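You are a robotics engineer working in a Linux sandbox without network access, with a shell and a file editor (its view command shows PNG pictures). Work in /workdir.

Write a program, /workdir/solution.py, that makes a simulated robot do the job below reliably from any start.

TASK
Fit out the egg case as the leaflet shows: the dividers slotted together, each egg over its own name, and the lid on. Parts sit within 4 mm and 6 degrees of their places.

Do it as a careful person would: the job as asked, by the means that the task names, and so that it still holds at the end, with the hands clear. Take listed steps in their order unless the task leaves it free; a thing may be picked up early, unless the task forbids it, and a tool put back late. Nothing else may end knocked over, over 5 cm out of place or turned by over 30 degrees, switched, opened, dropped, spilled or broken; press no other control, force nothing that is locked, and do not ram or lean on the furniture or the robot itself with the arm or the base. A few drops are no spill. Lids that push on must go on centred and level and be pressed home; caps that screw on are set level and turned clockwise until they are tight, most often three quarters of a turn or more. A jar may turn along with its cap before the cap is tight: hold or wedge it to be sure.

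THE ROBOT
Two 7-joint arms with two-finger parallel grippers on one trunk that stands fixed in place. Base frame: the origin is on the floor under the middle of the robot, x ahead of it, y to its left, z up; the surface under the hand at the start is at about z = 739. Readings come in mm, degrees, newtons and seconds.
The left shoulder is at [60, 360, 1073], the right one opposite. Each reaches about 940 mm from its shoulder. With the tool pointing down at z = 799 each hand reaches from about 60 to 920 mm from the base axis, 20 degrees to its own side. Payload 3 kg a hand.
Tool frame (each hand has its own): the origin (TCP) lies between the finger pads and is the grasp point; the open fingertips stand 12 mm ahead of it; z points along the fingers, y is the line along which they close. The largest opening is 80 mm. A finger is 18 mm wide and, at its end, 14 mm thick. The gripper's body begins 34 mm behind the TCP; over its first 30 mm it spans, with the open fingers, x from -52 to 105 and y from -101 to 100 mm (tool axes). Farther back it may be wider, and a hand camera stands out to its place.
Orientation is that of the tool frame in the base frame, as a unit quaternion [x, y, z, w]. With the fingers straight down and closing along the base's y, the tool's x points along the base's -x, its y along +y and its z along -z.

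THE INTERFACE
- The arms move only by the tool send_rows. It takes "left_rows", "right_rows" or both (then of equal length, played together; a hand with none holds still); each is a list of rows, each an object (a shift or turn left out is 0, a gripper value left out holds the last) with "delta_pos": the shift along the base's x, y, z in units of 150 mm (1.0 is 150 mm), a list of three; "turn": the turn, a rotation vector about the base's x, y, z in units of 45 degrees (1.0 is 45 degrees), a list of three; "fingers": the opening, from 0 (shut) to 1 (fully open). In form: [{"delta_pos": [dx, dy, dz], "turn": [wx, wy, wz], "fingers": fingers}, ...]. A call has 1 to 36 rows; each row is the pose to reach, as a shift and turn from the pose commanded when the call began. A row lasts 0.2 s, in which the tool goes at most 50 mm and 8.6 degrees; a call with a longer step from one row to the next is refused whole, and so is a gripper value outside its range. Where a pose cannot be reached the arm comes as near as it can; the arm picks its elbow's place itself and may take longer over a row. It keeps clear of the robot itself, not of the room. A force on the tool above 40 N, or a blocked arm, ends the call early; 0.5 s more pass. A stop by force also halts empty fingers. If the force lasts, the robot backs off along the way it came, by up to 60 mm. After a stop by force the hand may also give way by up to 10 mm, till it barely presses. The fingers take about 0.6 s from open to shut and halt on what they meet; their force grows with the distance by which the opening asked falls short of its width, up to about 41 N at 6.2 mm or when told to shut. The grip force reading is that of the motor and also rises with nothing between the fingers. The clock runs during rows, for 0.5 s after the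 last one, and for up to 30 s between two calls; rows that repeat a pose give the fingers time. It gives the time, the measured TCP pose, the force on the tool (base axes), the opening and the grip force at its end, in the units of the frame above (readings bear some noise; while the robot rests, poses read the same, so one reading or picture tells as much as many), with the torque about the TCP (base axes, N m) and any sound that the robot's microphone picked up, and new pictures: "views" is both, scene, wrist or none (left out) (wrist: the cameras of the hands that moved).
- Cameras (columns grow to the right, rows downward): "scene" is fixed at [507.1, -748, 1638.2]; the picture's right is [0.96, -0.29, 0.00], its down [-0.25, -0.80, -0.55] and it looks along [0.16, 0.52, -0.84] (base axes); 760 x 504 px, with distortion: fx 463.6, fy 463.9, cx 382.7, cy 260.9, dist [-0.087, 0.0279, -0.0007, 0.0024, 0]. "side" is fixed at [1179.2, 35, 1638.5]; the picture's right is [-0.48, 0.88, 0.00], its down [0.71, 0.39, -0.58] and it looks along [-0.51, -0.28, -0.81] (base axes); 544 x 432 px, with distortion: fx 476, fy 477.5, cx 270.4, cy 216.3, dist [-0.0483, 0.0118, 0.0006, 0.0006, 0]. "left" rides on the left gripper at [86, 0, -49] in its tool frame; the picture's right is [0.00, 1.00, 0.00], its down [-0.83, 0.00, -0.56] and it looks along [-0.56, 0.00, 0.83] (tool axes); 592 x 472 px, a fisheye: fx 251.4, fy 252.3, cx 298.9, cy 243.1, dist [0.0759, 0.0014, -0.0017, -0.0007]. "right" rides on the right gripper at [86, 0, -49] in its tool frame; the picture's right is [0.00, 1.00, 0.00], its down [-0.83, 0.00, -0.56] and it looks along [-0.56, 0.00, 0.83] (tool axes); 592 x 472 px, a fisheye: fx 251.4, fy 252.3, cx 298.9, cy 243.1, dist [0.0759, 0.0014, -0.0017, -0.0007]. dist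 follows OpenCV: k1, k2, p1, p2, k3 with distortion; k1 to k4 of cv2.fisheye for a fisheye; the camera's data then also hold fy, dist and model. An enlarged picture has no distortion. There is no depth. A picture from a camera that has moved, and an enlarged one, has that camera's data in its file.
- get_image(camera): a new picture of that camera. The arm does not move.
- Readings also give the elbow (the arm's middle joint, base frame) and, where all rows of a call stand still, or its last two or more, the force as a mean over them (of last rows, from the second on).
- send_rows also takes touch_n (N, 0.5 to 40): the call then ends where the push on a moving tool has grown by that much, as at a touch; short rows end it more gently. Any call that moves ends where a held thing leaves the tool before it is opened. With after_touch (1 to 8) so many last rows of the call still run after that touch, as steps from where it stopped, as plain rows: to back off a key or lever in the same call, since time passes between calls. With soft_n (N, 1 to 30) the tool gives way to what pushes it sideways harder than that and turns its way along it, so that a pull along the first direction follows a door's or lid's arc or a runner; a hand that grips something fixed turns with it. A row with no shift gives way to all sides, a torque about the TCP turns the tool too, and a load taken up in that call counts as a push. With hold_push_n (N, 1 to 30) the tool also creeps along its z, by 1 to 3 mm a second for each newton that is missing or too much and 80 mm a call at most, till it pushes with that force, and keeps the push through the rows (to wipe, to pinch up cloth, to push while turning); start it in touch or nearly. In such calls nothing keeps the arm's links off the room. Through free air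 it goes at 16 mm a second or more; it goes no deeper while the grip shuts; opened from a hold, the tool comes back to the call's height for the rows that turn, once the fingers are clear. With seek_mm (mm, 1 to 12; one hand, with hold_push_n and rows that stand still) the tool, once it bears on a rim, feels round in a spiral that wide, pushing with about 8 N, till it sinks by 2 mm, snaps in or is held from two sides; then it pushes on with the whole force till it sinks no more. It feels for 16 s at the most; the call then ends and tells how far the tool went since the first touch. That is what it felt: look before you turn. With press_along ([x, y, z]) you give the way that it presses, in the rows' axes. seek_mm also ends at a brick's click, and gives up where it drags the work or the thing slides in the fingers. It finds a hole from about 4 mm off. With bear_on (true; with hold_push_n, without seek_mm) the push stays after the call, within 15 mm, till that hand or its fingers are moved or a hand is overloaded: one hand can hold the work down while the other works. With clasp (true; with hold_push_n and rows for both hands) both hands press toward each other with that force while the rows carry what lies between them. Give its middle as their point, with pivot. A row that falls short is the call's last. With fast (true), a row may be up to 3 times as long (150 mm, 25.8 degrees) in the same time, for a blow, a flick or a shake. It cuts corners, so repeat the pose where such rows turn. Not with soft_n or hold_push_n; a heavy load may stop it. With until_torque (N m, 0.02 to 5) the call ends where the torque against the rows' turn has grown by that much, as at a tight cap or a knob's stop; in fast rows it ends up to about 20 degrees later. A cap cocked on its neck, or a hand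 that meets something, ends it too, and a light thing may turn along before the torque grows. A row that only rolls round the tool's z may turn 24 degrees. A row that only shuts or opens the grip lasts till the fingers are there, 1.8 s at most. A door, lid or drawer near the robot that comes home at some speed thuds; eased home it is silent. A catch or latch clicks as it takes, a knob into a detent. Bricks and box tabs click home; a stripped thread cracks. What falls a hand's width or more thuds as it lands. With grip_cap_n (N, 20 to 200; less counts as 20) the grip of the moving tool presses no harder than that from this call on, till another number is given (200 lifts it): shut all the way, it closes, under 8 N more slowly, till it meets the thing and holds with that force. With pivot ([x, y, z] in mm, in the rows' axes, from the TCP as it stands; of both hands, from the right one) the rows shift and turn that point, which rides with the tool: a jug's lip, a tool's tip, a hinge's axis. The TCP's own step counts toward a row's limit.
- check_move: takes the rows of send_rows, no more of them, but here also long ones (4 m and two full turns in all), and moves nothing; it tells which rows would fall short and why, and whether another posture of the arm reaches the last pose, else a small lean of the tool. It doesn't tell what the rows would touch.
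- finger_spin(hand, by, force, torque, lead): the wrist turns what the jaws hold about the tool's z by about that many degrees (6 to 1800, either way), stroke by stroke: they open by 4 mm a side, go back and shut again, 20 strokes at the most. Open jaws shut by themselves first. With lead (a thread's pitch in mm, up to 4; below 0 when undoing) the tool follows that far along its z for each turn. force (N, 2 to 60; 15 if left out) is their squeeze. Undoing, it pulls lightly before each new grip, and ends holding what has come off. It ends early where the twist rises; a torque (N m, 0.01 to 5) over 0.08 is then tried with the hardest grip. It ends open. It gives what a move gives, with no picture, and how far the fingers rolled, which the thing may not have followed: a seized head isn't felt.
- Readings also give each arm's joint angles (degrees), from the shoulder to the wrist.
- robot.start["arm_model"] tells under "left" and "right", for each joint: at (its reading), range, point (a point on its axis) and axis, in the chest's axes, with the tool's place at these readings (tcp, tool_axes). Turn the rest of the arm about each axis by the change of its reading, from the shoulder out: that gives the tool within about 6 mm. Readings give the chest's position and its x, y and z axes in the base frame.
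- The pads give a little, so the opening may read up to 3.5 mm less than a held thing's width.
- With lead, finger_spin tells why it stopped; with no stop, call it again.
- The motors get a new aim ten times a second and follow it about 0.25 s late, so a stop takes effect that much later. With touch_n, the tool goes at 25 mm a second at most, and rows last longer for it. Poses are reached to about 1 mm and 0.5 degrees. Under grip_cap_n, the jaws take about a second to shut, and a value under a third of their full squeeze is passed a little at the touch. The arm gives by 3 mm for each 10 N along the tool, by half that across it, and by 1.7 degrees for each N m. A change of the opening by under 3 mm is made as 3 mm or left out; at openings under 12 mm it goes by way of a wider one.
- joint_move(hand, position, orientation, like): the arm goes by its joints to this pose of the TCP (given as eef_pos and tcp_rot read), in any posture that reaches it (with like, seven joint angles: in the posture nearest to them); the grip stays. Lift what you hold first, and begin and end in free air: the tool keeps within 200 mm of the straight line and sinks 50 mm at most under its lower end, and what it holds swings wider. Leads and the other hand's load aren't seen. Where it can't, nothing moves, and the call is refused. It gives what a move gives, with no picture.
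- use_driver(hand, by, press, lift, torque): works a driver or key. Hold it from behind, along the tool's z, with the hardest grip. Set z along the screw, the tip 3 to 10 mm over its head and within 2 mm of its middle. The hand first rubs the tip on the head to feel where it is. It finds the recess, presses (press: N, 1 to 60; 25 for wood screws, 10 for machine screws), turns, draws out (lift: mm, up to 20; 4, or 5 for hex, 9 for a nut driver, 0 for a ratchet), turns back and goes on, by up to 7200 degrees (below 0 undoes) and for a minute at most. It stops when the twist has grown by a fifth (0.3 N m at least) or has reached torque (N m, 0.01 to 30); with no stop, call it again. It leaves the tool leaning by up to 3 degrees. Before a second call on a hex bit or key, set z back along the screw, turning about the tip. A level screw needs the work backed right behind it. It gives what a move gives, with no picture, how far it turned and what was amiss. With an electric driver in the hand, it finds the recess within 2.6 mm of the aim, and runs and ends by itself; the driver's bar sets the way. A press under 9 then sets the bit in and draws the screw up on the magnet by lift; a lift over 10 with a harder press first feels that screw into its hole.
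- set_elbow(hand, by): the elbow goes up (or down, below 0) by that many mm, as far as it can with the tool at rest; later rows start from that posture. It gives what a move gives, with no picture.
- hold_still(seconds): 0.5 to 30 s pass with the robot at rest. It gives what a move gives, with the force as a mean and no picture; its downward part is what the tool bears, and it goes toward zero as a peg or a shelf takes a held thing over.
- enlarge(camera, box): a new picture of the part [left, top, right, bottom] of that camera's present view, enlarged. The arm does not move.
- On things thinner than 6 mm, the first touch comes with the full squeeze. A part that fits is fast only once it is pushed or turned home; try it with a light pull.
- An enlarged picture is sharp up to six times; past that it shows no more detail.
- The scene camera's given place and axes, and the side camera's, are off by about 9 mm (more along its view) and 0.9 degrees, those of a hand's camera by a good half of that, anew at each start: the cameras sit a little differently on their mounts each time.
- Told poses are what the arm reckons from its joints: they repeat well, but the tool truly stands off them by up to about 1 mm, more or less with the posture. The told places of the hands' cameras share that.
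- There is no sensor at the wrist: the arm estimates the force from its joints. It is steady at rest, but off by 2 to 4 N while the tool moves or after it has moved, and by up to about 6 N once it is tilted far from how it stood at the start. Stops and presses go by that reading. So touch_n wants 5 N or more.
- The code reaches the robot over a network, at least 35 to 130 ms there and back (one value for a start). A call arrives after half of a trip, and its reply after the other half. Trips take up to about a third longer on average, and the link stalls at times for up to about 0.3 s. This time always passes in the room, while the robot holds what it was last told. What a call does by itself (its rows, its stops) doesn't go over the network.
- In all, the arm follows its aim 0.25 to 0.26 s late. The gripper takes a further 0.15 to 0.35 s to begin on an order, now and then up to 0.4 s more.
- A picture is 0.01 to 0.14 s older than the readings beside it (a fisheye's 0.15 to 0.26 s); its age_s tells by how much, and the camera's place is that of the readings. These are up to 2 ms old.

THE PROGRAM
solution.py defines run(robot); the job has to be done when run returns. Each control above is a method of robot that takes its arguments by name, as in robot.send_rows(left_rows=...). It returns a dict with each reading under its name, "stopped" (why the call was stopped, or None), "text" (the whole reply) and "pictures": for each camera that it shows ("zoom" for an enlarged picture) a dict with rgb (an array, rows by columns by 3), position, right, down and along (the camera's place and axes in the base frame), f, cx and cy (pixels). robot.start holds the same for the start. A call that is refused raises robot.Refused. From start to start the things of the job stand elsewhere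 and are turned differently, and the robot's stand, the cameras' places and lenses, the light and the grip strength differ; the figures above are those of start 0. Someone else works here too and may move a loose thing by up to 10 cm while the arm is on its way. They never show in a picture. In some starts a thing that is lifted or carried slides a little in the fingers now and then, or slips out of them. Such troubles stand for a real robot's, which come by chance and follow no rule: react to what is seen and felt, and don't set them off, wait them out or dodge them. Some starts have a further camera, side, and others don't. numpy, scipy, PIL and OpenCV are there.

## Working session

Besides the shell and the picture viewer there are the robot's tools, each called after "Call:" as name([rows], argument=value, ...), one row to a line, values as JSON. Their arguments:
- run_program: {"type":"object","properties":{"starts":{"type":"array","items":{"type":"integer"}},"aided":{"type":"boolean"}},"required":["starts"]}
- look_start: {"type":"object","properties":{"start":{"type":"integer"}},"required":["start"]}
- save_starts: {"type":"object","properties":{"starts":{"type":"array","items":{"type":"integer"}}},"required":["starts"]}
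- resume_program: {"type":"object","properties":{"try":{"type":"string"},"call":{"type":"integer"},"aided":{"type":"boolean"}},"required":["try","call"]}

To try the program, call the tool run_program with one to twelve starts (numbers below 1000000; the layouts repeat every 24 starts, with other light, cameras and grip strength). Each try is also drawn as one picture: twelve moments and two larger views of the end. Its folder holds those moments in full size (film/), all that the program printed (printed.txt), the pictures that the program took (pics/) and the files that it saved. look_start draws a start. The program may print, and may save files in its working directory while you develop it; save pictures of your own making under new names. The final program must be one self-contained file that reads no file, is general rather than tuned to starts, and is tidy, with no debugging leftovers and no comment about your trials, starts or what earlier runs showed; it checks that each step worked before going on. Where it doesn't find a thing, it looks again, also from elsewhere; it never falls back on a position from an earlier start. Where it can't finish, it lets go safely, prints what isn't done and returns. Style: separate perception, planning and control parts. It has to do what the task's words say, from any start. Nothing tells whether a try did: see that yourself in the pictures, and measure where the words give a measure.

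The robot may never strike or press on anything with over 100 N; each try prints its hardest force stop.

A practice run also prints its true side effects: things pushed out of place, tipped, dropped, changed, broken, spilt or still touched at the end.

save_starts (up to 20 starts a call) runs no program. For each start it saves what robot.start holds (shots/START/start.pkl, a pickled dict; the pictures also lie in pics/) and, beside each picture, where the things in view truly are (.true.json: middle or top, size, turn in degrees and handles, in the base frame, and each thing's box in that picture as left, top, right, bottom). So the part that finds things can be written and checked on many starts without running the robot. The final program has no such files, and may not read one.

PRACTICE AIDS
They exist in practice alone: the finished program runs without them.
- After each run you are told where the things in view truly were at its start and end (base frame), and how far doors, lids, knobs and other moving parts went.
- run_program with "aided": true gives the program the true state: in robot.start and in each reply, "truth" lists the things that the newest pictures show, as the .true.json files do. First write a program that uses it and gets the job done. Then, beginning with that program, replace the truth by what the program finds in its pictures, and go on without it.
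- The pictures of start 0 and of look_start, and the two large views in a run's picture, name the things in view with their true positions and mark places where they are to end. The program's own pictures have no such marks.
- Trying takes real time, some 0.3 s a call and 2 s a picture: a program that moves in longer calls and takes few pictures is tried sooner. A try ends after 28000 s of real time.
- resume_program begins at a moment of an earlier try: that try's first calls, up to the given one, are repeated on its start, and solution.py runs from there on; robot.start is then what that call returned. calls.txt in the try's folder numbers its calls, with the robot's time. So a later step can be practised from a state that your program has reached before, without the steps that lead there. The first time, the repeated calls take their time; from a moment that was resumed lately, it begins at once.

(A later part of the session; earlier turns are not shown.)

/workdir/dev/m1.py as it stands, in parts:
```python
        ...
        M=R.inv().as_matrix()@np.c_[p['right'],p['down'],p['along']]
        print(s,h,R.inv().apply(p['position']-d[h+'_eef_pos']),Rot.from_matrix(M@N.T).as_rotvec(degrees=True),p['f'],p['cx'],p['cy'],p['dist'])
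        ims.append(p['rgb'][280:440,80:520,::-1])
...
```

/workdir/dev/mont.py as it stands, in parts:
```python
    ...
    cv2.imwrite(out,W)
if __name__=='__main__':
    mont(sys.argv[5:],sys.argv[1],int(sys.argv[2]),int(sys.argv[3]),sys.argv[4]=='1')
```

View /workdir/pics/a.png

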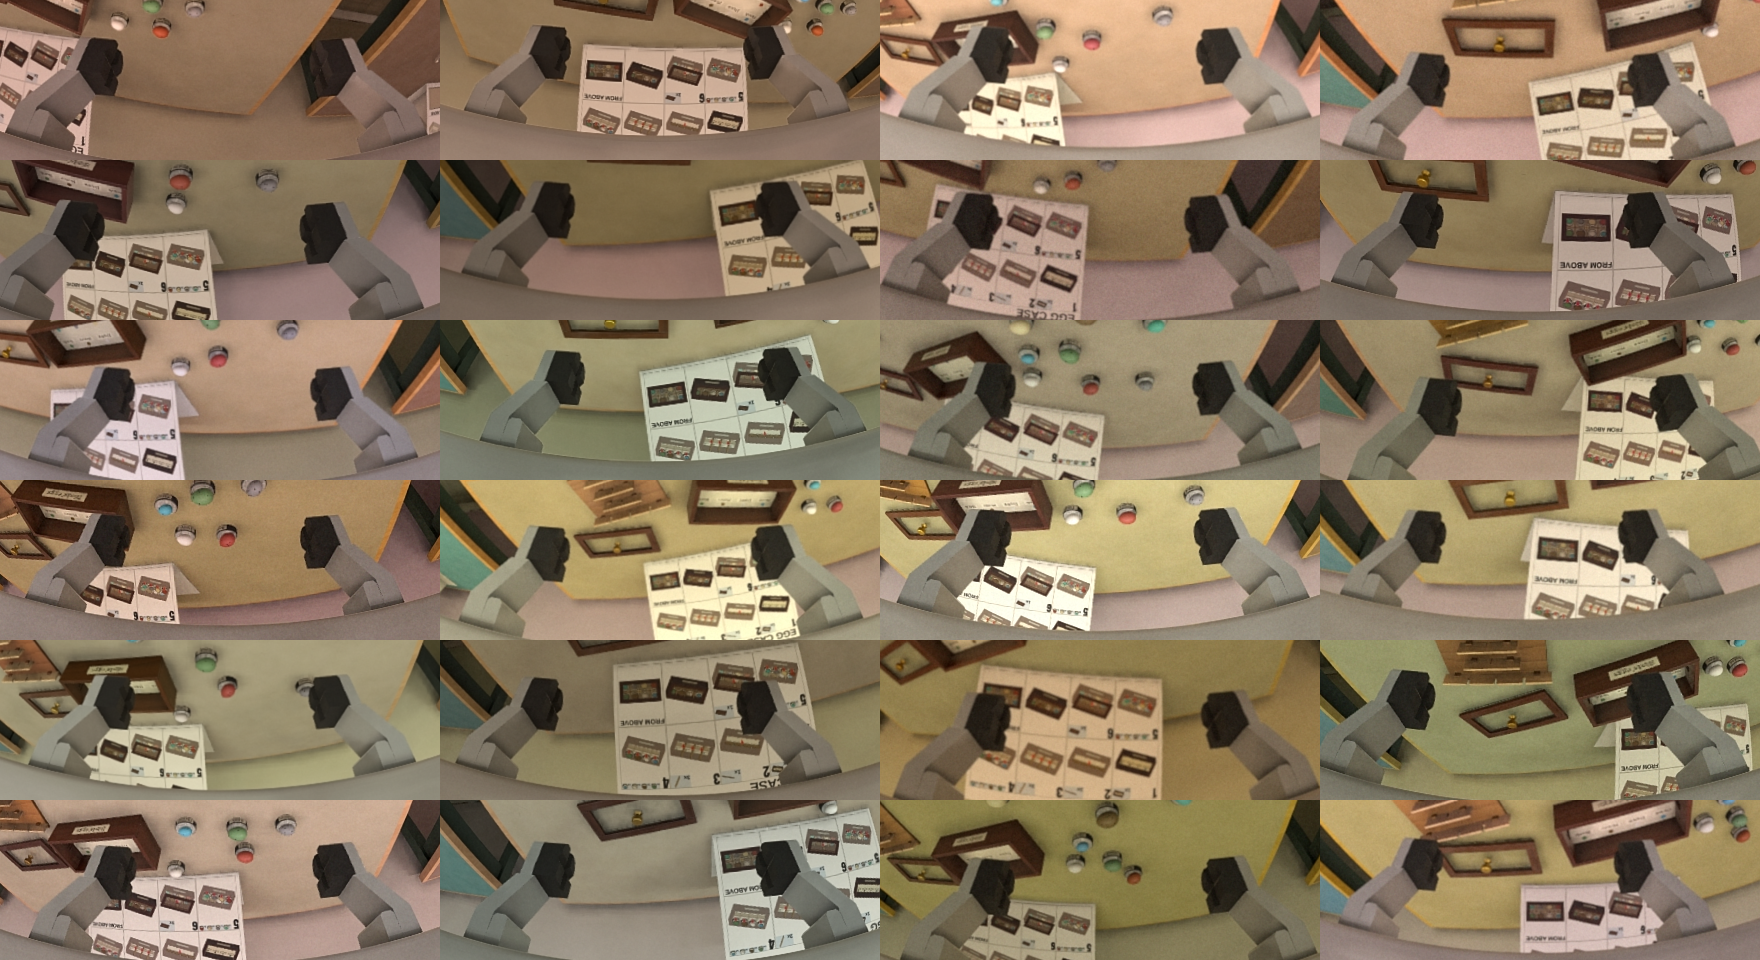

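```bash
cd /workdir; cat > dev/geo.py <<'E'
import pickle,numpy as np,cv2
from scipy.spatial.transform import Rotation as Rot
np.set_printoptions(precision=2,suppress=True,linewidth=200)
class Cam:
    def __init__(s,p,corr=None):
        s.p=np.array(p['position'],float); s.R=Rot.from_matrix(np.c_[p['right'],p['down'],p['along']]).as_matrix()
        if corr is not None:
            s.p=s.p+s.R@corr[:3]; s.R=s.R@Rot.from_rotvec(corr[3:6],degrees=True).as_matrix()
        s.f=np.array([p['f'],p.get('fy',p['f'])]); s.c=np.array([p['cx'],p['cy']]); s.model=p.get('model'); s.k=p.get('dist'); s.rgb=p['rgb']
    def proj(s,P):
        c=(np.asarray(P,float)-s.p)@s.R
        if s.model=='fisheye':
            r=np.hypot(c[...,0],c[...,1])+1e-9; t=np.arctan2(r,c[...,2]); k=s.k
            d=t*(1+k[0]*t**2+k[1]*t**4+k[2]*t**6+k[3]*t**8)/r
            x=c[...,:2]*d[...,None]
        else:
            x=c[...,:2]/c[...,2:]
            if s.model=='radial':
                k=s.k; r2=(x**2).sum(-1); a,b=x[...,0],x[...,1]; g=1+k[0]*r2+k[1]*r2**2
                x=np.stack([a*g+2*k[2]*a*b+k[3]*(r2+2*a*a),b*g+k[2]*(r2+2*b*b)+2*k[3]*a*b],-1)
        return x*s.f+s.c
    def ray(s,u):
        x=(np.asarray(u,float)-s.c)/s.f
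        if s.model=='fisheye':
            d=np.linalg.norm(x,axis=-1)+1e-12; t=d.copy(); k=s.k
            for _ in range(12): t=d/(1+k[0]*t**2+k[1]*t**4+k[2]*t**6+k[3]*t**8)
            v=np.concatenate([x*(np.sin(t)/d)[...,None],np.cos(t)[...,None]],-1)
        else:
            v=np.concatenate([x,np.ones(x.shape[:-1]+(1,))],-1); v/=np.linalg.norm(v,axis=-1,keepdims=True)
        return v@s.R.T
    def plane(s,u,o,n=(0,0,1)):
        v=s.ray(u); n=np.array(n,float)
        return s.p+v*(((np.array(o)-s.p)@n)/(v@n))[...,None]
    def ortho(s,o,ex,ey,xr,yr,res):
        X,Y=np.meshgrid(np.arange(xr[0],xr[1],res),np.arange(yr[1],yr[0],-res))
        P=np.array(o)+X[...,None]*np.array(ex)+Y[...,None]*np.array(ey)
        u=s.proj(P).astype(np.float32)
        return cv2.remap(s.rgb,u[...,0],u[...,1],cv2.INTER_CUBIC),P
def load(f): return pickle.load(open(f,'rb'))
def axes(yaw):
    c,s=np.cos(np.radians(yaw)),np.sin(np.radians(yaw)); return np.array([c,s,0]),np.array([-s,c,0])
def grid(im,xr,yr,res,step=5,gain=1.):
    im=np.clip(im[...,::-1]*gain,0,255).astype(np.uint8).copy(); ov=im.copy()
    for x in np.arange(np.ceil(xr[0]/step)*step,xr[1],step):
        c=int(round((x-xr[0])/res)); cv2.line(ov,(c,0),(c,im.shape[0]),(255,255,0),1)
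    for y in np.arange(np.ceil(yr[0]/step)*step,yr[1],step):
        c=int(round((yr[1]-y)/res)); cv2.line(ov,(0,c),(im.shape[1],c),(255,255,0),1)
    im=cv2.addWeighted(im,.75,ov,.25,0)
    for x in np.arange(np.ceil(xr[0]/step)*step,xr[1],step): cv2.putText(im,'%g'%x,(int((x-xr[0])/res)+2,12),0,.4,(0,255,255),1)
    for y in np.arange(np.ceil(yr[0]/step)*step,yr[1],step): cv2.putText(im,'%g'%y,(2,int((yr[1]-y)/res)-2),0,.4,(0,255,255),1)
    return im
E
cat > dev/m2.py <<'E'
from geo import *
from scipy.optimize import least_squares
R='../runs/004_start0/'
D=[load(R+f'cz{k}.pkl') for k in range(10)]+[load(R+f'c{k}.pkl') for k in range(10)]
for d in D:
    p=d['pic']; l=d['last']; Rt=Rot.from_quat(l['right_tcp_rot'])
    print(Rt.inv().apply(p['position']-l['right_eef_pos']),p['position'],p['along']*100,d['box'],p['f'],p['cx'],p['cy'],p['rgb'].shape)
ex,ey=axes(-118); o=np.array([763,-199,745.])
res=.25
O=[Cam(d['pic']).ortho(o,ex,ey,(-120,120),(-70,70),res) for d in D]
cv2.imwrite('../pics/a.png',np.vstack([np.hstack([O[i][0],O[i+1][0]]) for i in (0,2,4)])[...,::-1])
E
cd dev; python3 m2.py
```

```text
[ 84.72   0.83 -47.99] [ 727.6 -178.7 1020.2] [ 49.42 -26.89 -82.68] [190, 4, 427, 238] 437.2 267.7 600.7 (592, 592, 3)
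[ 84.7    1.06 -47.44] [ 738.  -184.3  951.1] [ 49.42 -26.89 -82.66] [161, 0, 468, 266] 312.5 256.0 520.3 (592, 592, 3)
[ 84.75   1.21 -47.56] [ 751.1 -152.8  957.1] [ 15.1  -54.12 -82.72] [130, 0, 446, 285] 301.6 323.5 499.3 (592, 592, 3)
[ 84.93   0.58 -47.48] [ 786.1 -157.8  957.6] [-26.52 -49.35 -82.83] [169, 0, 460, 277] 335.2 255.0 523.7 (592, 592, 3)
[ 84.39   1.21 -47.68] [ 717.7 -214.7  957.2] [ 52.7   19.5  -82.72] [131, 0, 440, 283] 310.3 330.1 506.0 (592, 592, 3)
[ 84.52   0.89 -47.61] [ 739.8 -240.5  957.7] [ 26.42  49.36 -82.86] [168, 0, 459, 277] 335.4 257.6 523.3 (592, 592, 3)
[ 84.61   0.93 -47.42] [ 636.4 -131.   942.5] [ 71.63 -38.13 -58.44] [190, 34, 452, 333] 378.3 242.0 436.9 (592, 592, 3)
[ 84.79   0.88 -47.61] [ 678.5 -239.5  973.5] [ 62.94  -1.45 -77.7 ] [172, 3, 416, 254] 414.4 309.7 572.6 (592, 592, 3)
[ 85.04   1.   -47.73] [ 737.9 -126.3  973.7] [ 40.34 -44.05 -80.2 ] [191, 13, 458, 278] 385.5 226.8 528.9 (592, 592, 3)
[ 84.83   0.76 -48.07] [ 663.3 -144.3 1095.6] [ 49.12 -26.22 -83.06] [215, 83, 393, 254] 720.0 277.6 545.9 (592, 592, 3)
[ 84.72   0.83 -47.99] [ 727.6 -178.7 1020.2] [ 49.41 -26.89 -82.68] None 251.4 298.9 243.1 (472, 592, 3)
[ 84.62   1.1  -47.34] [ 738.1 -184.3  951. ] [ 49.42 -26.89 -82.67] None 251.4 298.9 243.1 (472, 592, 3)
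[ 84.75   1.21 -47.56] [ 751.1 -152.8  957.1] [ 15.09 -54.12 -82.72] None 251.4 298.9 243.1 (472, 592, 3)
[ 84.93   0.58 -47.48] [ 786.1 -157.8  957.6] [-26.53 -49.35 -82.83] None 251.4 298.9 243.1 (472, 592, 3)
[ 84.39   1.21 -47.68] [ 717.7 -214.7  957.2] [ 52.69  19.51 -82.72] None 251.4 298.9 243.1 (472, 592, 3)
[ 84.52   0.89 -47.61] [ 739.8 -240.5  957.7] [ 26.42  49.36 -82.86] None 251.4 298.9 243.1 (472, 592, 3)
[ 84.61   0.93 -47.42] [ 636.4 -131.   942.5] [ 71.63 -38.14 -58.44] None 251.4 298.9 243.1 (472, 592, 3)
[ 84.79   0.88 -47.61] [ 678.5 -239.5  973.5] [ 62.94  -1.44 -77.7 ] None 251.4 298.9 243.1 (472, 592, 3)
[ 84.72   0.91 -47.4 ] [ 738.1 -126.6  973.4] [ 40.34 -44.07 -80.19] None 251.4 298.9 243.1 (472, 592, 3)
[ 84.83   0.76 -48.07] [ 663.3 -144.3 1095.6] [ 49.12 -26.22 -83.06] None 251.4 298.9 243.1 (472, 592, 3)
```

View /workdir/pics/a.png

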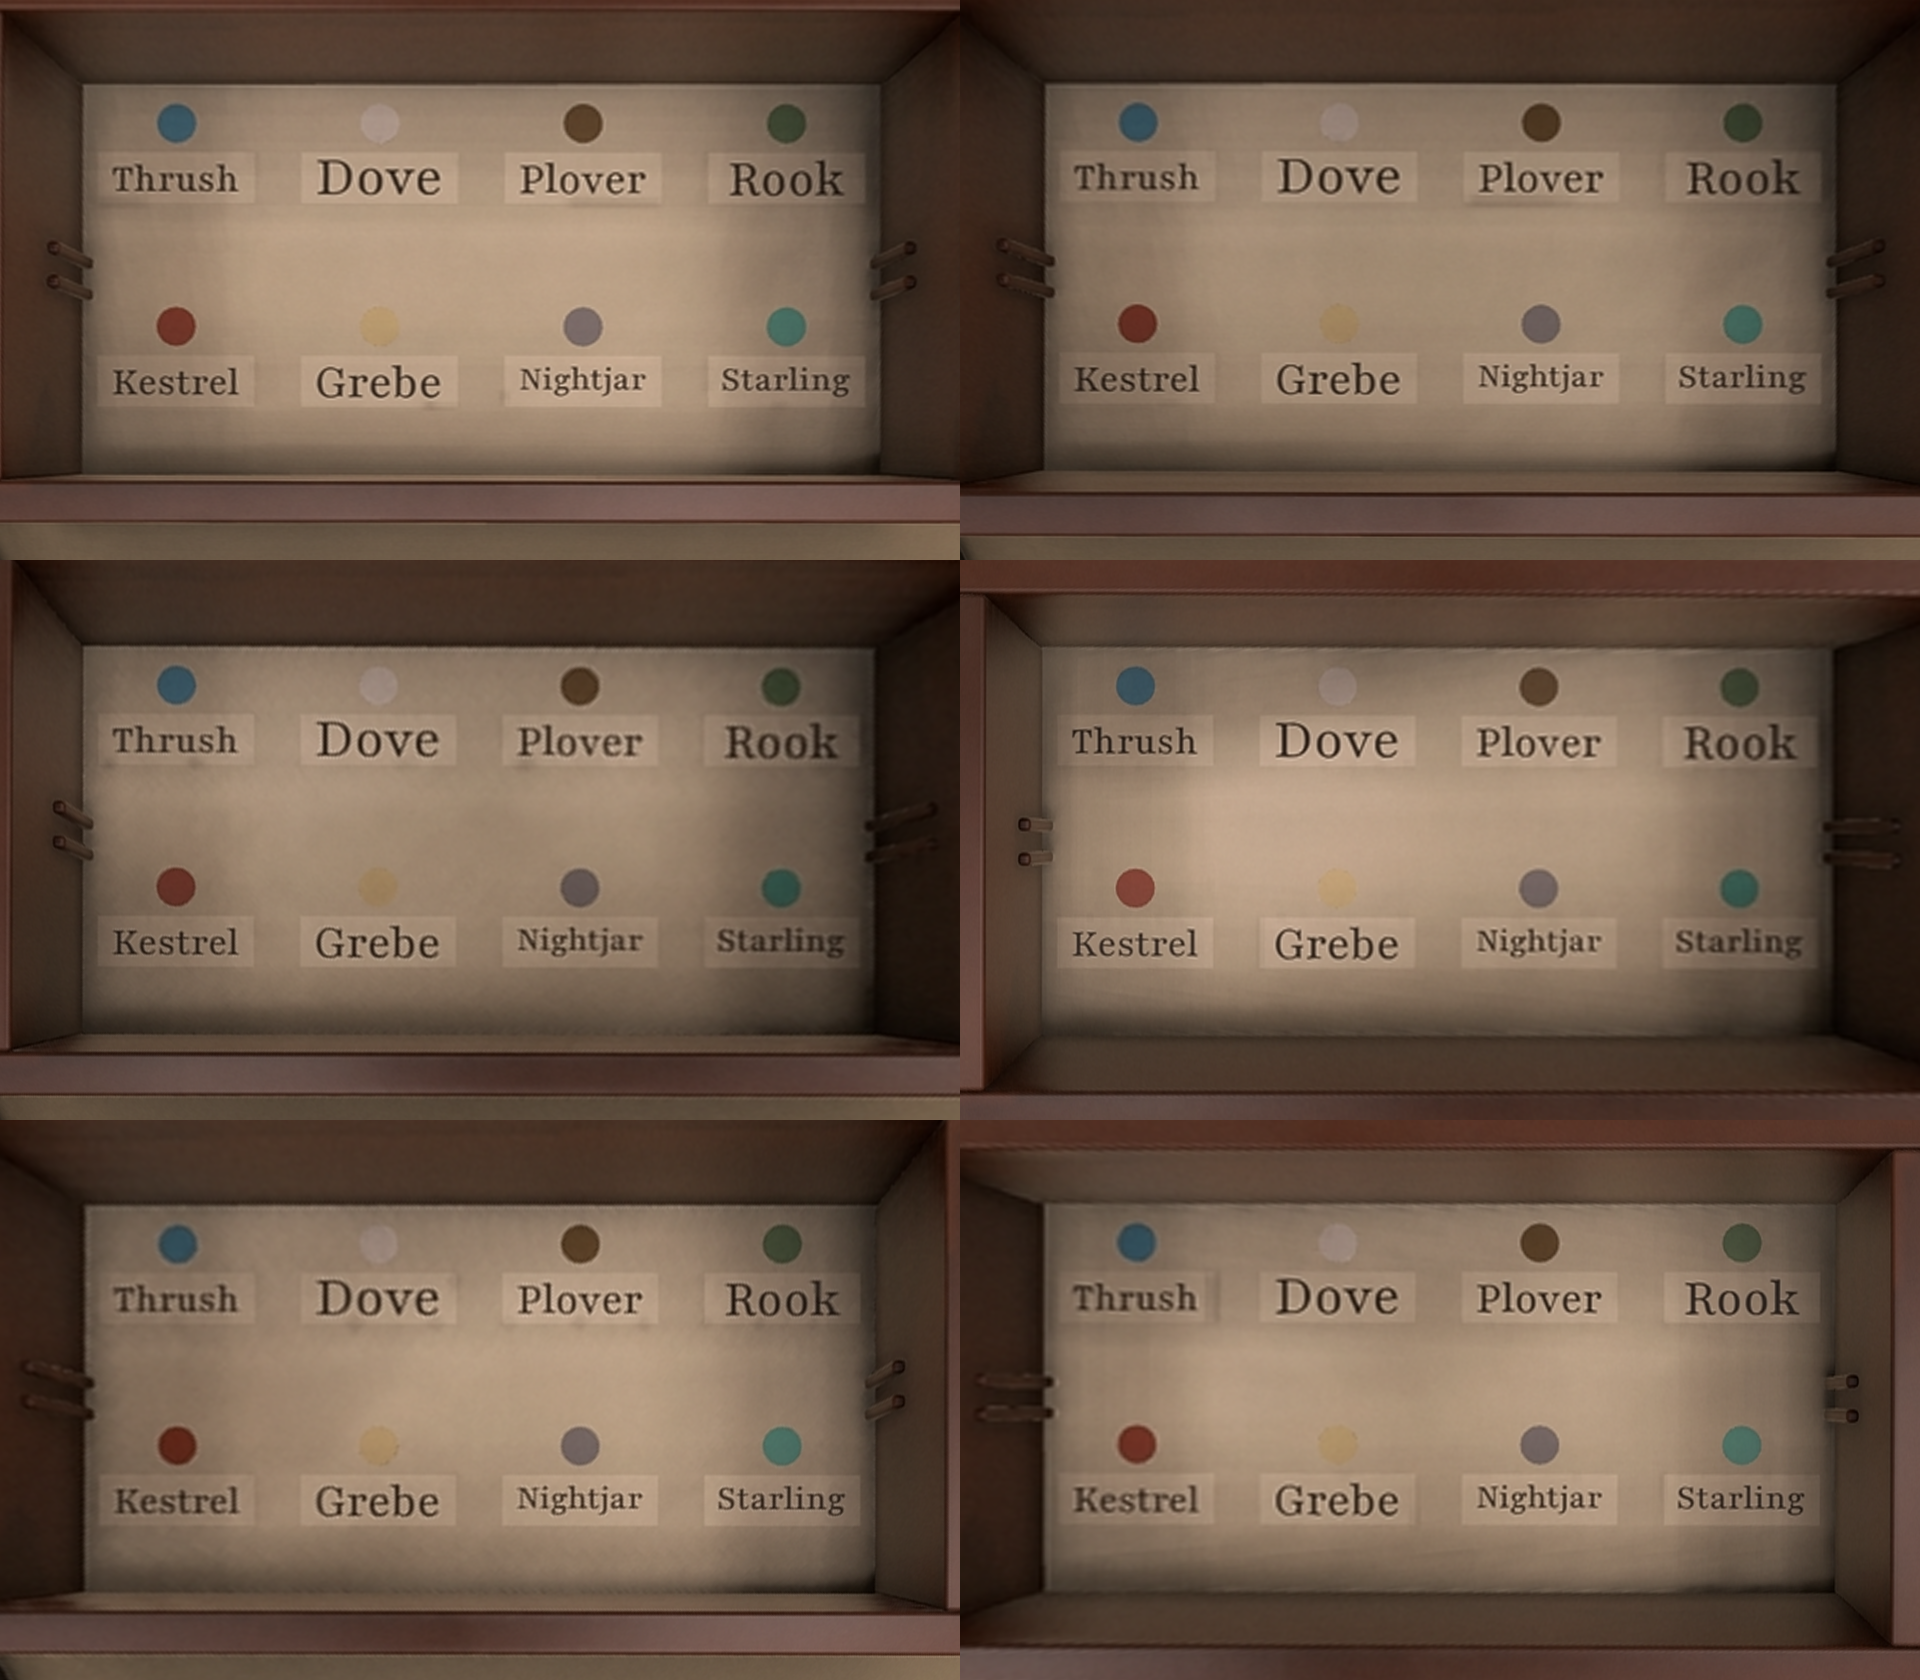

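```bash
cd /workdir/dev; cat > m3.py <<'E'
from geo import *
from scipy.optimize import least_squares
R='../runs/004_start0/'
D=[load(R+f'cz{k}.pkl') for k in range(10)]+[load(R+f'c{k}.pkl') for k in range(10)]
ex,ey=axes(-118); o=np.array([763,-199,745.]); res=.25
corr=np.zeros(6)
def hp(im):
    g=np.log(im.astype(np.float32).sum(2)+10); return cv2.GaussianBlur(g,(0,0),2)-cv2.GaussianBlur(g,(0,0),10)
for it in range(3):
    C=[Cam(d['pic'],corr) for d in D]
    O=[c.ortho(o,ex,ey,(-120,120),(-70,70),res) for c in C]
    H=[hp(x[0]) for x in O]
    obs=[]
    pts=[(x+dx,y) for y in(25,-26) for x in(-76,-25,25,76) for dx in (-8,8)]
    for v in range(20):
        for j,(x,y) in enumerate(pts):
            c,r=int((x+120)/res),int((70-y)/res)
            T=H[1][r-24:r+25,c-36:c+37]; m=cv2.matchTemplate(H[v][r-44:r+45,c-56:c+57],T,cv2.TM_CCOEFF_NORMED)
            _,s,_,(a,b)=cv2.minMaxLoc(m)
            if s<.75 or min(a,b)==0 or max(a,b)==40: continue
            sub=lambda l,m_,r_:.5*(l-r_)/(l-2*m_+r_)
            dx=a-20+sub(*m[b,a-1:a+2]); dy=b-20+sub(*m[b-1:b+2,a])
            obs.append((v,j,C[v].proj(o+(x+dx*res)*ex+(y-dy*res)*ey)))
    def fit(sel,extra):
        ob=[q for q in obs if q[0] in sel]; V=np.array([q[0] for q in ob]); J=np.array([q[1] for q in ob]); U=np.array([q[2] for q in ob])
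        def f(x):
            P=np.c_[x[10:].reshape(-1,2),np.full(16,x[6])]; r=np.zeros_like(U)
            for v in sel:
                c=Cam(D[v]['pic'],x[:6]); c.c=c.c+x[7:9]; c.f=c.f*(1+x[9]/100); r[V==v]=c.proj(P[J[V==v]])-U[V==v]
            return np.r_[r.ravel(),x[7:10]*(0.01 if extra else 100)]
        x0=np.r_[corr,o[2],0,0,0,np.array([(o+x*ex+y*ey)[:2] for x,y in pts]).ravel()]
        s=least_squares(f,x0); r=s.fun[:-3].reshape(-1,2)
        print(sel[0],extra,s.x[:10],'rms',r.std(),'pitch',np.linalg.norm(s.x[10:12]-s.x[22:24])/152)
        if it==2: print([ (r[V==v].mean(0),r[V==v].std(0).max().round(2)) for v in sel if (V==v).any()])
        return s.x
    fit([0,1,2,3,4,5,6,7,9],1); fit([10,11,12,13,14,15,16,17,19],0); fit([10,11,12,13,14,15,16,17,19],1); x=fit([0,1,2,3,4,5,6,7,9],0)
    corr=x[:6]; o[2]=x[6]
E
python3 m3.py
```

```text
0 1 [  0.12   3.57  -9.56  -0.23   0.05   0.17 748.34   0.16   0.19   0.22] rms 0.1626168333012182 pitch 1.0306110247827405
10 0 [ -0.75   2.98 -10.81  -0.55   0.38   0.01 748.39  -0.    -0.     0.  ] rms 0.1155374375161062 pitch 1.0366748859060022
10 1 [ -0.9    3.07 -11.56   0.14  -0.12  -0.03 748.4   -2.34  -2.87   0.49] rms 0.10458844502340142 pitch 1.0368187294814555
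0 0 [  0.02   3.41  -9.43  -0.27   0.06   0.16 748.34   0.     0.     0.  ] rms 0.16674359878257938 pitch 1.0319555877925761
0 1 [  0.13   3.57  -9.58  -0.23   0.05   0.19 748.35   0.19   0.17   0.22] rms 0.15798661227767902 pitch 0.9983169452057726
10 0 [ -0.77   2.96 -10.85  -0.56   0.38   0.02 748.4   -0.    -0.     0.  ] rms 0.113902220489832 pitch 1.00409249932485
10 1 [ -0.92   3.06 -11.57   0.16  -0.17  -0.03 748.4   -2.55  -3.01   0.49] rms 0.10308131665616325 pitch 1.0042831014343645
0 0 [  0.     3.41  -9.44  -0.27   0.06   0.18 748.34   0.     0.     0.  ] rms 0.16232927280239812 pitch 0.9996027654731555
0 1 [  0.15   3.57  -9.59  -0.23   0.04   0.19 748.35   0.21   0.17   0.22] rms 0.1581526513097574 pitch 0.9982513055739364
[(array([0.13, 0.04]), np.float64(0.06)), (array([-0.07, -0.23]), np.float64(0.04)), (array([-0.15, -0.03]), np.float64(0.09)), (array([ 0.07, -0.01]), np.float64(0.1)), (array([-0.14, -0.03]), np.float64(0.06)), (array([0.08, 0.03]), np.float64(0.09)), (array([ 0.19, -0.12]), np.float64(0.11)), (array([0.06, 0.4 ]), np.float64(0.1)), (array([-0.07, -0.11]), np.float64(0.06))]
10 0 [ -0.77   2.96 -10.85  -0.56   0.38   0.02 748.4   -0.    -0.     0.  ] rms 0.11415836687871353 pitch 1.0040550231951262
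[(array([0.06, 0.05]), np.float64(0.07)), (array([ 0.01, -0.05]), np.float64(0.06)), (array([-0.11, -0.  ]), np.float64(0.07)), (array([ 0.01, -0.1 ]), np.float64(0.09)), (array([-0.15, -0.01]), np.float64(0.06)), (array([ 0.15, -0.01]), np.float64(0.08)), (array([ 0.02, -0.13]), np.float64(0.11)), (array([0.06, 0.2 ]), np.float64(0.05)), (array([-0.29, -0.25]), np.float64(0.0))]
10 1 [ -0.92   3.06 -11.58   0.16  -0.16  -0.03 748.4   -2.54  -3.     0.49] rms 0.10337222159292922 pitch 1.0042385552266444
[(array([ 0.02, -0.  ]), np.float64(0.08)), (array([ 0.02, -0.05]), np.float64(0.05)), (array([-0.12, -0.  ]), np.float64(0.06)), (array([ 0.04, -0.06]), np.float64(0.07)), (array([-0.13,  0.02]), np.float64(0.04)), (array([ 0.11, -0.01]), np.float64(0.08)), (array([ 0.02, -0.15]), np.float64(0.1)), (array([0.06, 0.18]), np.float64(0.05)), (array([-0.29, -0.26]), np.float64(0.0))]
0 0 [  0.01   3.41  -9.44  -0.27   0.05   0.17 748.34   0.     0.     0.  ] rms 0.16266926311958085 pitch 0.9995531012346472
[(array([0.14, 0.1 ]), np.float64(0.08)), (array([-0.06, -0.21]), np.float64(0.05)), (array([-0.18, -0.05]), np.float64(0.07)), (array([ 0.04, -0.02]), np.float64(0.1)), (array([-0.15, -0.06]), np.float64(0.06)), (array([0.11, 0.01]), np.float64(0.05)), (array([ 0.17, -0.15]), np.float64(0.1)), (array([0.06, 0.42]), np.float64(0.11)), (array([-0.06, -0.12]), np.float64(0.04))]
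```

```bash
cd /workdir/dev; cat > m4.py <<'E'
from geo import *
from scipy.ndimage import gaussian_filter1d as gf
from scipy.signal import find_peaks
R='../runs/004_start0/'
corr=np.array([0.01,3.41,-9.44,-0.27,0.055,0.175])
def edges(c,o,a,b,ar,br,thr=.02):
    im,_=c.ortho(o,a,b,ar,br,.1); p=np.log(im.astype(float).mean(0)+5); g=np.linalg.norm(gf(p,2,axis=0,order=1),axis=1)
    k,_=find_peaks(g,height=thr); return [(round(float(ar[0]+i*.1),1),round(float(g[i]),2)) for i in k]
if __name__=='__main__':
  ex,ey=axes(-118.1); o=np.array([763,-199,748.3]); ez=np.array([0,0,1])
  for n in ['cz1','cz3','cz5','cz6','cz9']:
    c=Cam(load(R+n+'.pkl')['pic'],corr)
    print(n,'cam',(c.p-o)@np.c_[ex,ey,ez])
    print(' floor x',edges(c,o,ex,ey,(-107,107),(8,14)))
    print(' floor y',edges(c,o,ey,ex,(-53,53),(-54,-50)),edges(c,o,ey,ex,(-53,53),(50,54)))
    print(' dots x',edges(c,o,ex,ey,(-90,90),(39,41)))
    print(' dots y',edges(c,o,ey,ex,(-48,48),(77,79),.04))
    print(' rim x',edges(c,o+48*ez,ex,ey,(-115,-99),(8,40),.01),edges(c,o+48*ez,ex,ey,(99,115),(8,40),.01))
    print(' rim y',edges(c,o+48*ez,ey,ex,(-63,-46),(-40,40),.01),edges(c,o+48*ez,ey,ex,(46,63),(-40,40),.01))
  c=Cam(load(R+'rib0.pkl')['pic'],corr)
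  a=grid(c.ortho(o-100*ex,ey,ez,(-15,15),(-5,35),.05)[0],(-15,15),(-5,35),.05,2,2.5)
  b=grid(c.ortho(o,ex,ey,(-115,-85),(-20,20),.05)[0],(-115,-85),(-20,20),.05,2,2)
  c=Cam(load(R+'fing1.pkl')['pic'])
  f=grid(c.ortho([599.7,-141,1000],[1,0,0],ez,(-50,50),(-20,60),.1)[0],(-50,50),(-20,60),.1,5,1.3)
  R3='../runs/003_start0/'
  c=Cam(load(R3+'rack2z.pkl')['pic'],corr); ex,ey=axes(-108)
  g=grid(c.ortho(np.array([626,-509,748.3])-2*ey,ex,ez,(-110,110),(-5,30),.1)[0],(-110,110),(-5,30),.1,5,1.3)
  h=grid(c.ortho(np.array([512,-473,748.3])-2*ey,ex,ez,(-110,110),(-5,30),.1)[0],(-110,110),(-5,30),.1,5,1.3)
  cv2.imwrite('../pics/a.png',np.vstack([np.hstack([a,b,f]),g,h]))
E
python3 m4.py
```

```text
cz1 cam [ -1.24 -31.47 212.52]
 floor x [(-105.2, 0.02), (-103.7, 0.06), (-102.8, 0.22), (98.0, 0.02), (101.6, 0.17), (102.6, 0.05)]
 floor y [(-49.8, 0.07), (50.6, 0.18), (51.5, 0.06), (52.5, 0.02)] [(-49.9, 0.04), (-48.3, 0.02), (50.3, 0.24), (51.1, 0.04), (51.8, 0.03)]
 dots x [(-83.4, 0.08), (-73.7, 0.08), (-21.7, 0.02), (20.8, 0.15), (21.9, 0.05), (29.2, 0.04), (30.4, 0.15), (72.7, 0.11), (73.7, 0.03), (82.5, 0.1)]
 dots y [(-28.2, 0.07), (-27.6, 0.07), (-25.3, 0.05), (-24.4, 0.05), (-22.9, 0.08), (-22.2, 0.09), (-16.8, 0.08), (-7.1, 0.07), (35.1, 0.13), (44.8, 0.1)]
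 rim x [(-112.0, 0.03), (-111.1, 0.19), (-110.2, 0.05), (-103.6, 0.06), (-102.6, 0.12), (-101.8, 0.03)] [(100.7, 0.02), (101.8, 0.12), (109.1, 0.02), (110.2, 0.2), (111.1, 0.02), (112.8, 0.03), (113.6, 0.03)]
 rim y [(-59.2, 0.01), (-58.7, 0.19), (-58.1, 0.18), (-57.3, 0.01), (-50.6, 0.25), (-49.9, 0.29), (-46.6, 0.02)] [(49.3, 0.04), (50.2, 0.07), (51.4, 0.06), (52.1, 0.02), (57.8, 0.04), (58.6, 0.12), (59.8, 0.01)]
cz3 cam [-49.69   1.   219.03]
 floor x [(-103.5, 0.02), (-102.6, 0.1), (-101.2, 0.03), (98.2, 0.03), (101.8, 0.16), (102.8, 0.08), (105.0, 0.02)]
 floor y [(-50.9, 0.03), (-49.8, 0.08), (50.3, 0.14), (51.2, 0.04)] [(-51.3, 0.02), (-50.1, 0.09), (50.0, 0.11), (51.2, 0.04)]
 dots x [(-83.5, 0.11), (-73.6, 0.11), (-31.3, 0.03), (-21.6, 0.03), (19.5, 0.03), (20.6, 0.14), (21.7, 0.04), (30.3, 0.14), (72.7, 0.09), (73.8, 0.03), (82.3, 0.08)]
 dots y [(-28.4, 0.04), (-27.4, 0.05), (-24.4, 0.06), (-22.1, 0.07), (-16.8, 0.06), (-7.2, 0.06), (35.1, 0.09), (44.8, 0.09)]
 rim x [(-111.1, 0.25), (-110.6, 0.1), (-103.4, 0.06), (-102.7, 0.16), (-102.2, 0.16)] [(100.3, 0.02), (101.7, 0.13), (103.4, 0.02), (109.7, 0.06), (110.9, 0.02)]
 rim y [(-59.5, 0.02), (-58.6, 0.14), (-57.9, 0.06), (-57.2, 0.01), (-51.4, 0.02), (-50.6, 0.13), (-49.8, 0.12), (-48.9, 0.01)] [(49.8, 0.11), (50.5, 0.09), (51.2, 0.06), (57.9, 0.05), (58.6, 0.15), (59.5, 0.02)]
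cz5 cam [ 50.    -0.93 219.13]
 floor x [(-104.7, 0.03), (-102.9, 0.2), (98.5, 0.03), (99.4, 0.02), (100.3, 0.03), (101.2, 0.04), (101.8, 0.03), (102.6, 0.03)]
 floor y [(-51.0, 0.02), (-49.8, 0.08), (50.3, 0.09), (51.5, 0.03)] [(-50.9, 0.03), (-50.0, 0.09), (50.1, 0.13), (51.0, 0.03)]
 dots x [(-83.4, 0.07), (-73.7, 0.06), (19.7, 0.03), (20.7, 0.18), (21.6, 0.05), (29.6, 0.04), (30.4, 0.18), (72.7, 0.12), (73.4, 0.02), (82.6, 0.11)]
 dots y [(-28.4, 0.07), (-27.7, 0.06), (-25.4, 0.07), (-24.5, 0.07), (-22.9, 0.07), (-22.3, 0.08), (-16.9, 0.06), (-7.1, 0.07), (35.2, 0.11), (45.0, 0.12)]
 rim x [(-112.2, 0.03), (-110.9, 0.05), (-109.2, 0.01), (-104.9, 0.02), (-103.9, 0.06), (-102.0, 0.13), (-101.0, 0.04)] [(101.4, 0.16), (102.2, 0.16), (109.9, 0.11), (110.3, 0.16)]
 rim y [(-59.5, 0.02), (-58.6, 0.15), (-57.9, 0.07), (-57.1, 0.01), (-51.6, 0.01), (-50.7, 0.12), (-49.8, 0.13)] [(49.0, 0.01), (49.8, 0.11), (50.5, 0.08), (51.3, 0.05), (58.0, 0.04), (58.7, 0.14), (59.6, 0.02)]
cz6 cam [  -0.36 -149.37  202.48]
 floor x [(-106.8, 0.03), (-106.0, 0.04), (-105.1, 0.06), (-102.6, 0.16), (101.6, 0.16), (104.3, 0.08), (106.5, 0.06)]
 floor y [(-49.7, 0.04), (-49.3, 0.04), (-48.6, 0.04), (-47.4, 0.03), (-46.0, 0.03), (-43.2, 0.05), (-42.0, 0.29), (-41.3, 0.11), (-31.9, 0.02), (-30.7, 0.11), (-29.4, 0.04), (-20.7, 0.1), (-19.8, 0.23), (-18.5, 0.04), (50.7, 0.23), (52.3, 0.11)] [(-47.3, 0.04), (-46.1, 0.04), (-44.9, 0.03), (-43.5, 0.04), (-42.4, 0.23), (-41.5, 0.08), (-30.9, 0.12), (-29.7, 0.06), (-20.9, 0.12), (-20.2, 0.29), (-18.7, 0.04), (50.3, 0.23), (52.0, 0.08)]
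 dots x [(-83.2, 0.09), (-74.8, 0.02), (-73.6, 0.09), (21.0, 0.21), (21.8, 0.04), (29.4, 0.07), (30.5, 0.17), (31.8, 0.03), (72.8, 0.11), (81.4, 0.02), (82.4, 0.12)]
 dots y [(-31.0, 0.12), (-29.7, 0.07), (-21.0, 0.09), (-20.2, 0.22), (-17.0, 0.07), (-7.4, 0.07), (35.0, 0.1), (44.5, 0.11)]
 rim x [(-111.9, 0.03), (-110.7, 0.2), (-109.8, 0.05), (-103.5, 0.01), (-102.2, 0.1), (-101.1, 0.02)] [(100.2, 0.02), (101.3, 0.12), (103.0, 0.01), (109.3, 0.04), (110.3, 0.08), (111.3, 0.03)]
 rim y [(-59.9, 0.01), (-58.9, 0.13), (-57.9, 0.06), (-51.3, 0.11), (-50.7, 0.33), (-49.6, 0.04)] [(49.4, 0.1), (50.9, 0.06), (54.9, 0.01), (56.2, 0.04), (58.0, 0.1), (59.9, 0.03)]
cz9 cam [  -1.3  -116.14  357.04]
 floor x [(-106.5, 0.08), (-102.7, 0.08), (101.4, 0.04), (105.7, 0.1), (106.5, 0.03)]
 floor y [(-50.3, 0.12), (-49.5, 0.16), (-48.8, 0.06), (-40.7, 0.12), (-40.1, 0.29), (-39.1, 0.02), (49.2, 0.02), (50.5, 0.23), (51.3, 0.06)] [(-50.4, 0.15), (-49.7, 0.15), (-49.0, 0.03), (-40.9, 0.16), (-40.2, 0.29), (-39.3, 0.03), (50.2, 0.23), (51.0, 0.05)]
 dots x [(-84.4, 0.02), (-83.5, 0.1), (-73.7, 0.1), (-21.5, 0.03), (19.8, 0.02), (20.7, 0.21), (21.7, 0.04), (29.4, 0.04), (30.4, 0.2), (72.7, 0.14), (81.6, 0.03), (82.5, 0.13)]
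 dots y [(-40.9, 0.15), (-40.3, 0.22), (-28.2, 0.08), (-27.6, 0.07), (-25.4, 0.08), (-24.5, 0.07), (-23.0, 0.07), (-22.2, 0.08), (-17.0, 0.09), (-7.2, 0.09), (35.1, 0.13), (44.8, 0.12)]
 rim x [(-112.0, 0.03), (-111.2, 0.19), (-110.4, 0.05), (-103.6, 0.03), (-102.9, 0.08), (-102.2, 0.08), (-101.4, 0.02)] [(100.4, 0.02), (101.3, 0.08), (102.0, 0.1), (109.5, 0.02), (110.2, 0.12), (111.0, 0.02)]
 rim y [(-62.2, 0.17), (-61.6, 0.02), (-59.2, 0.14), (-58.5, 0.16), (-57.9, 0.05), (-51.0, 0.12), (-50.4, 0.32), (-49.5, 0.02)] [(49.4, 0.03), (50.1, 0.11), (51.1, 0.06), (52.0, 0.01), (57.7, 0.04), (58.5, 0.16), (59.7, 0.03)]
```

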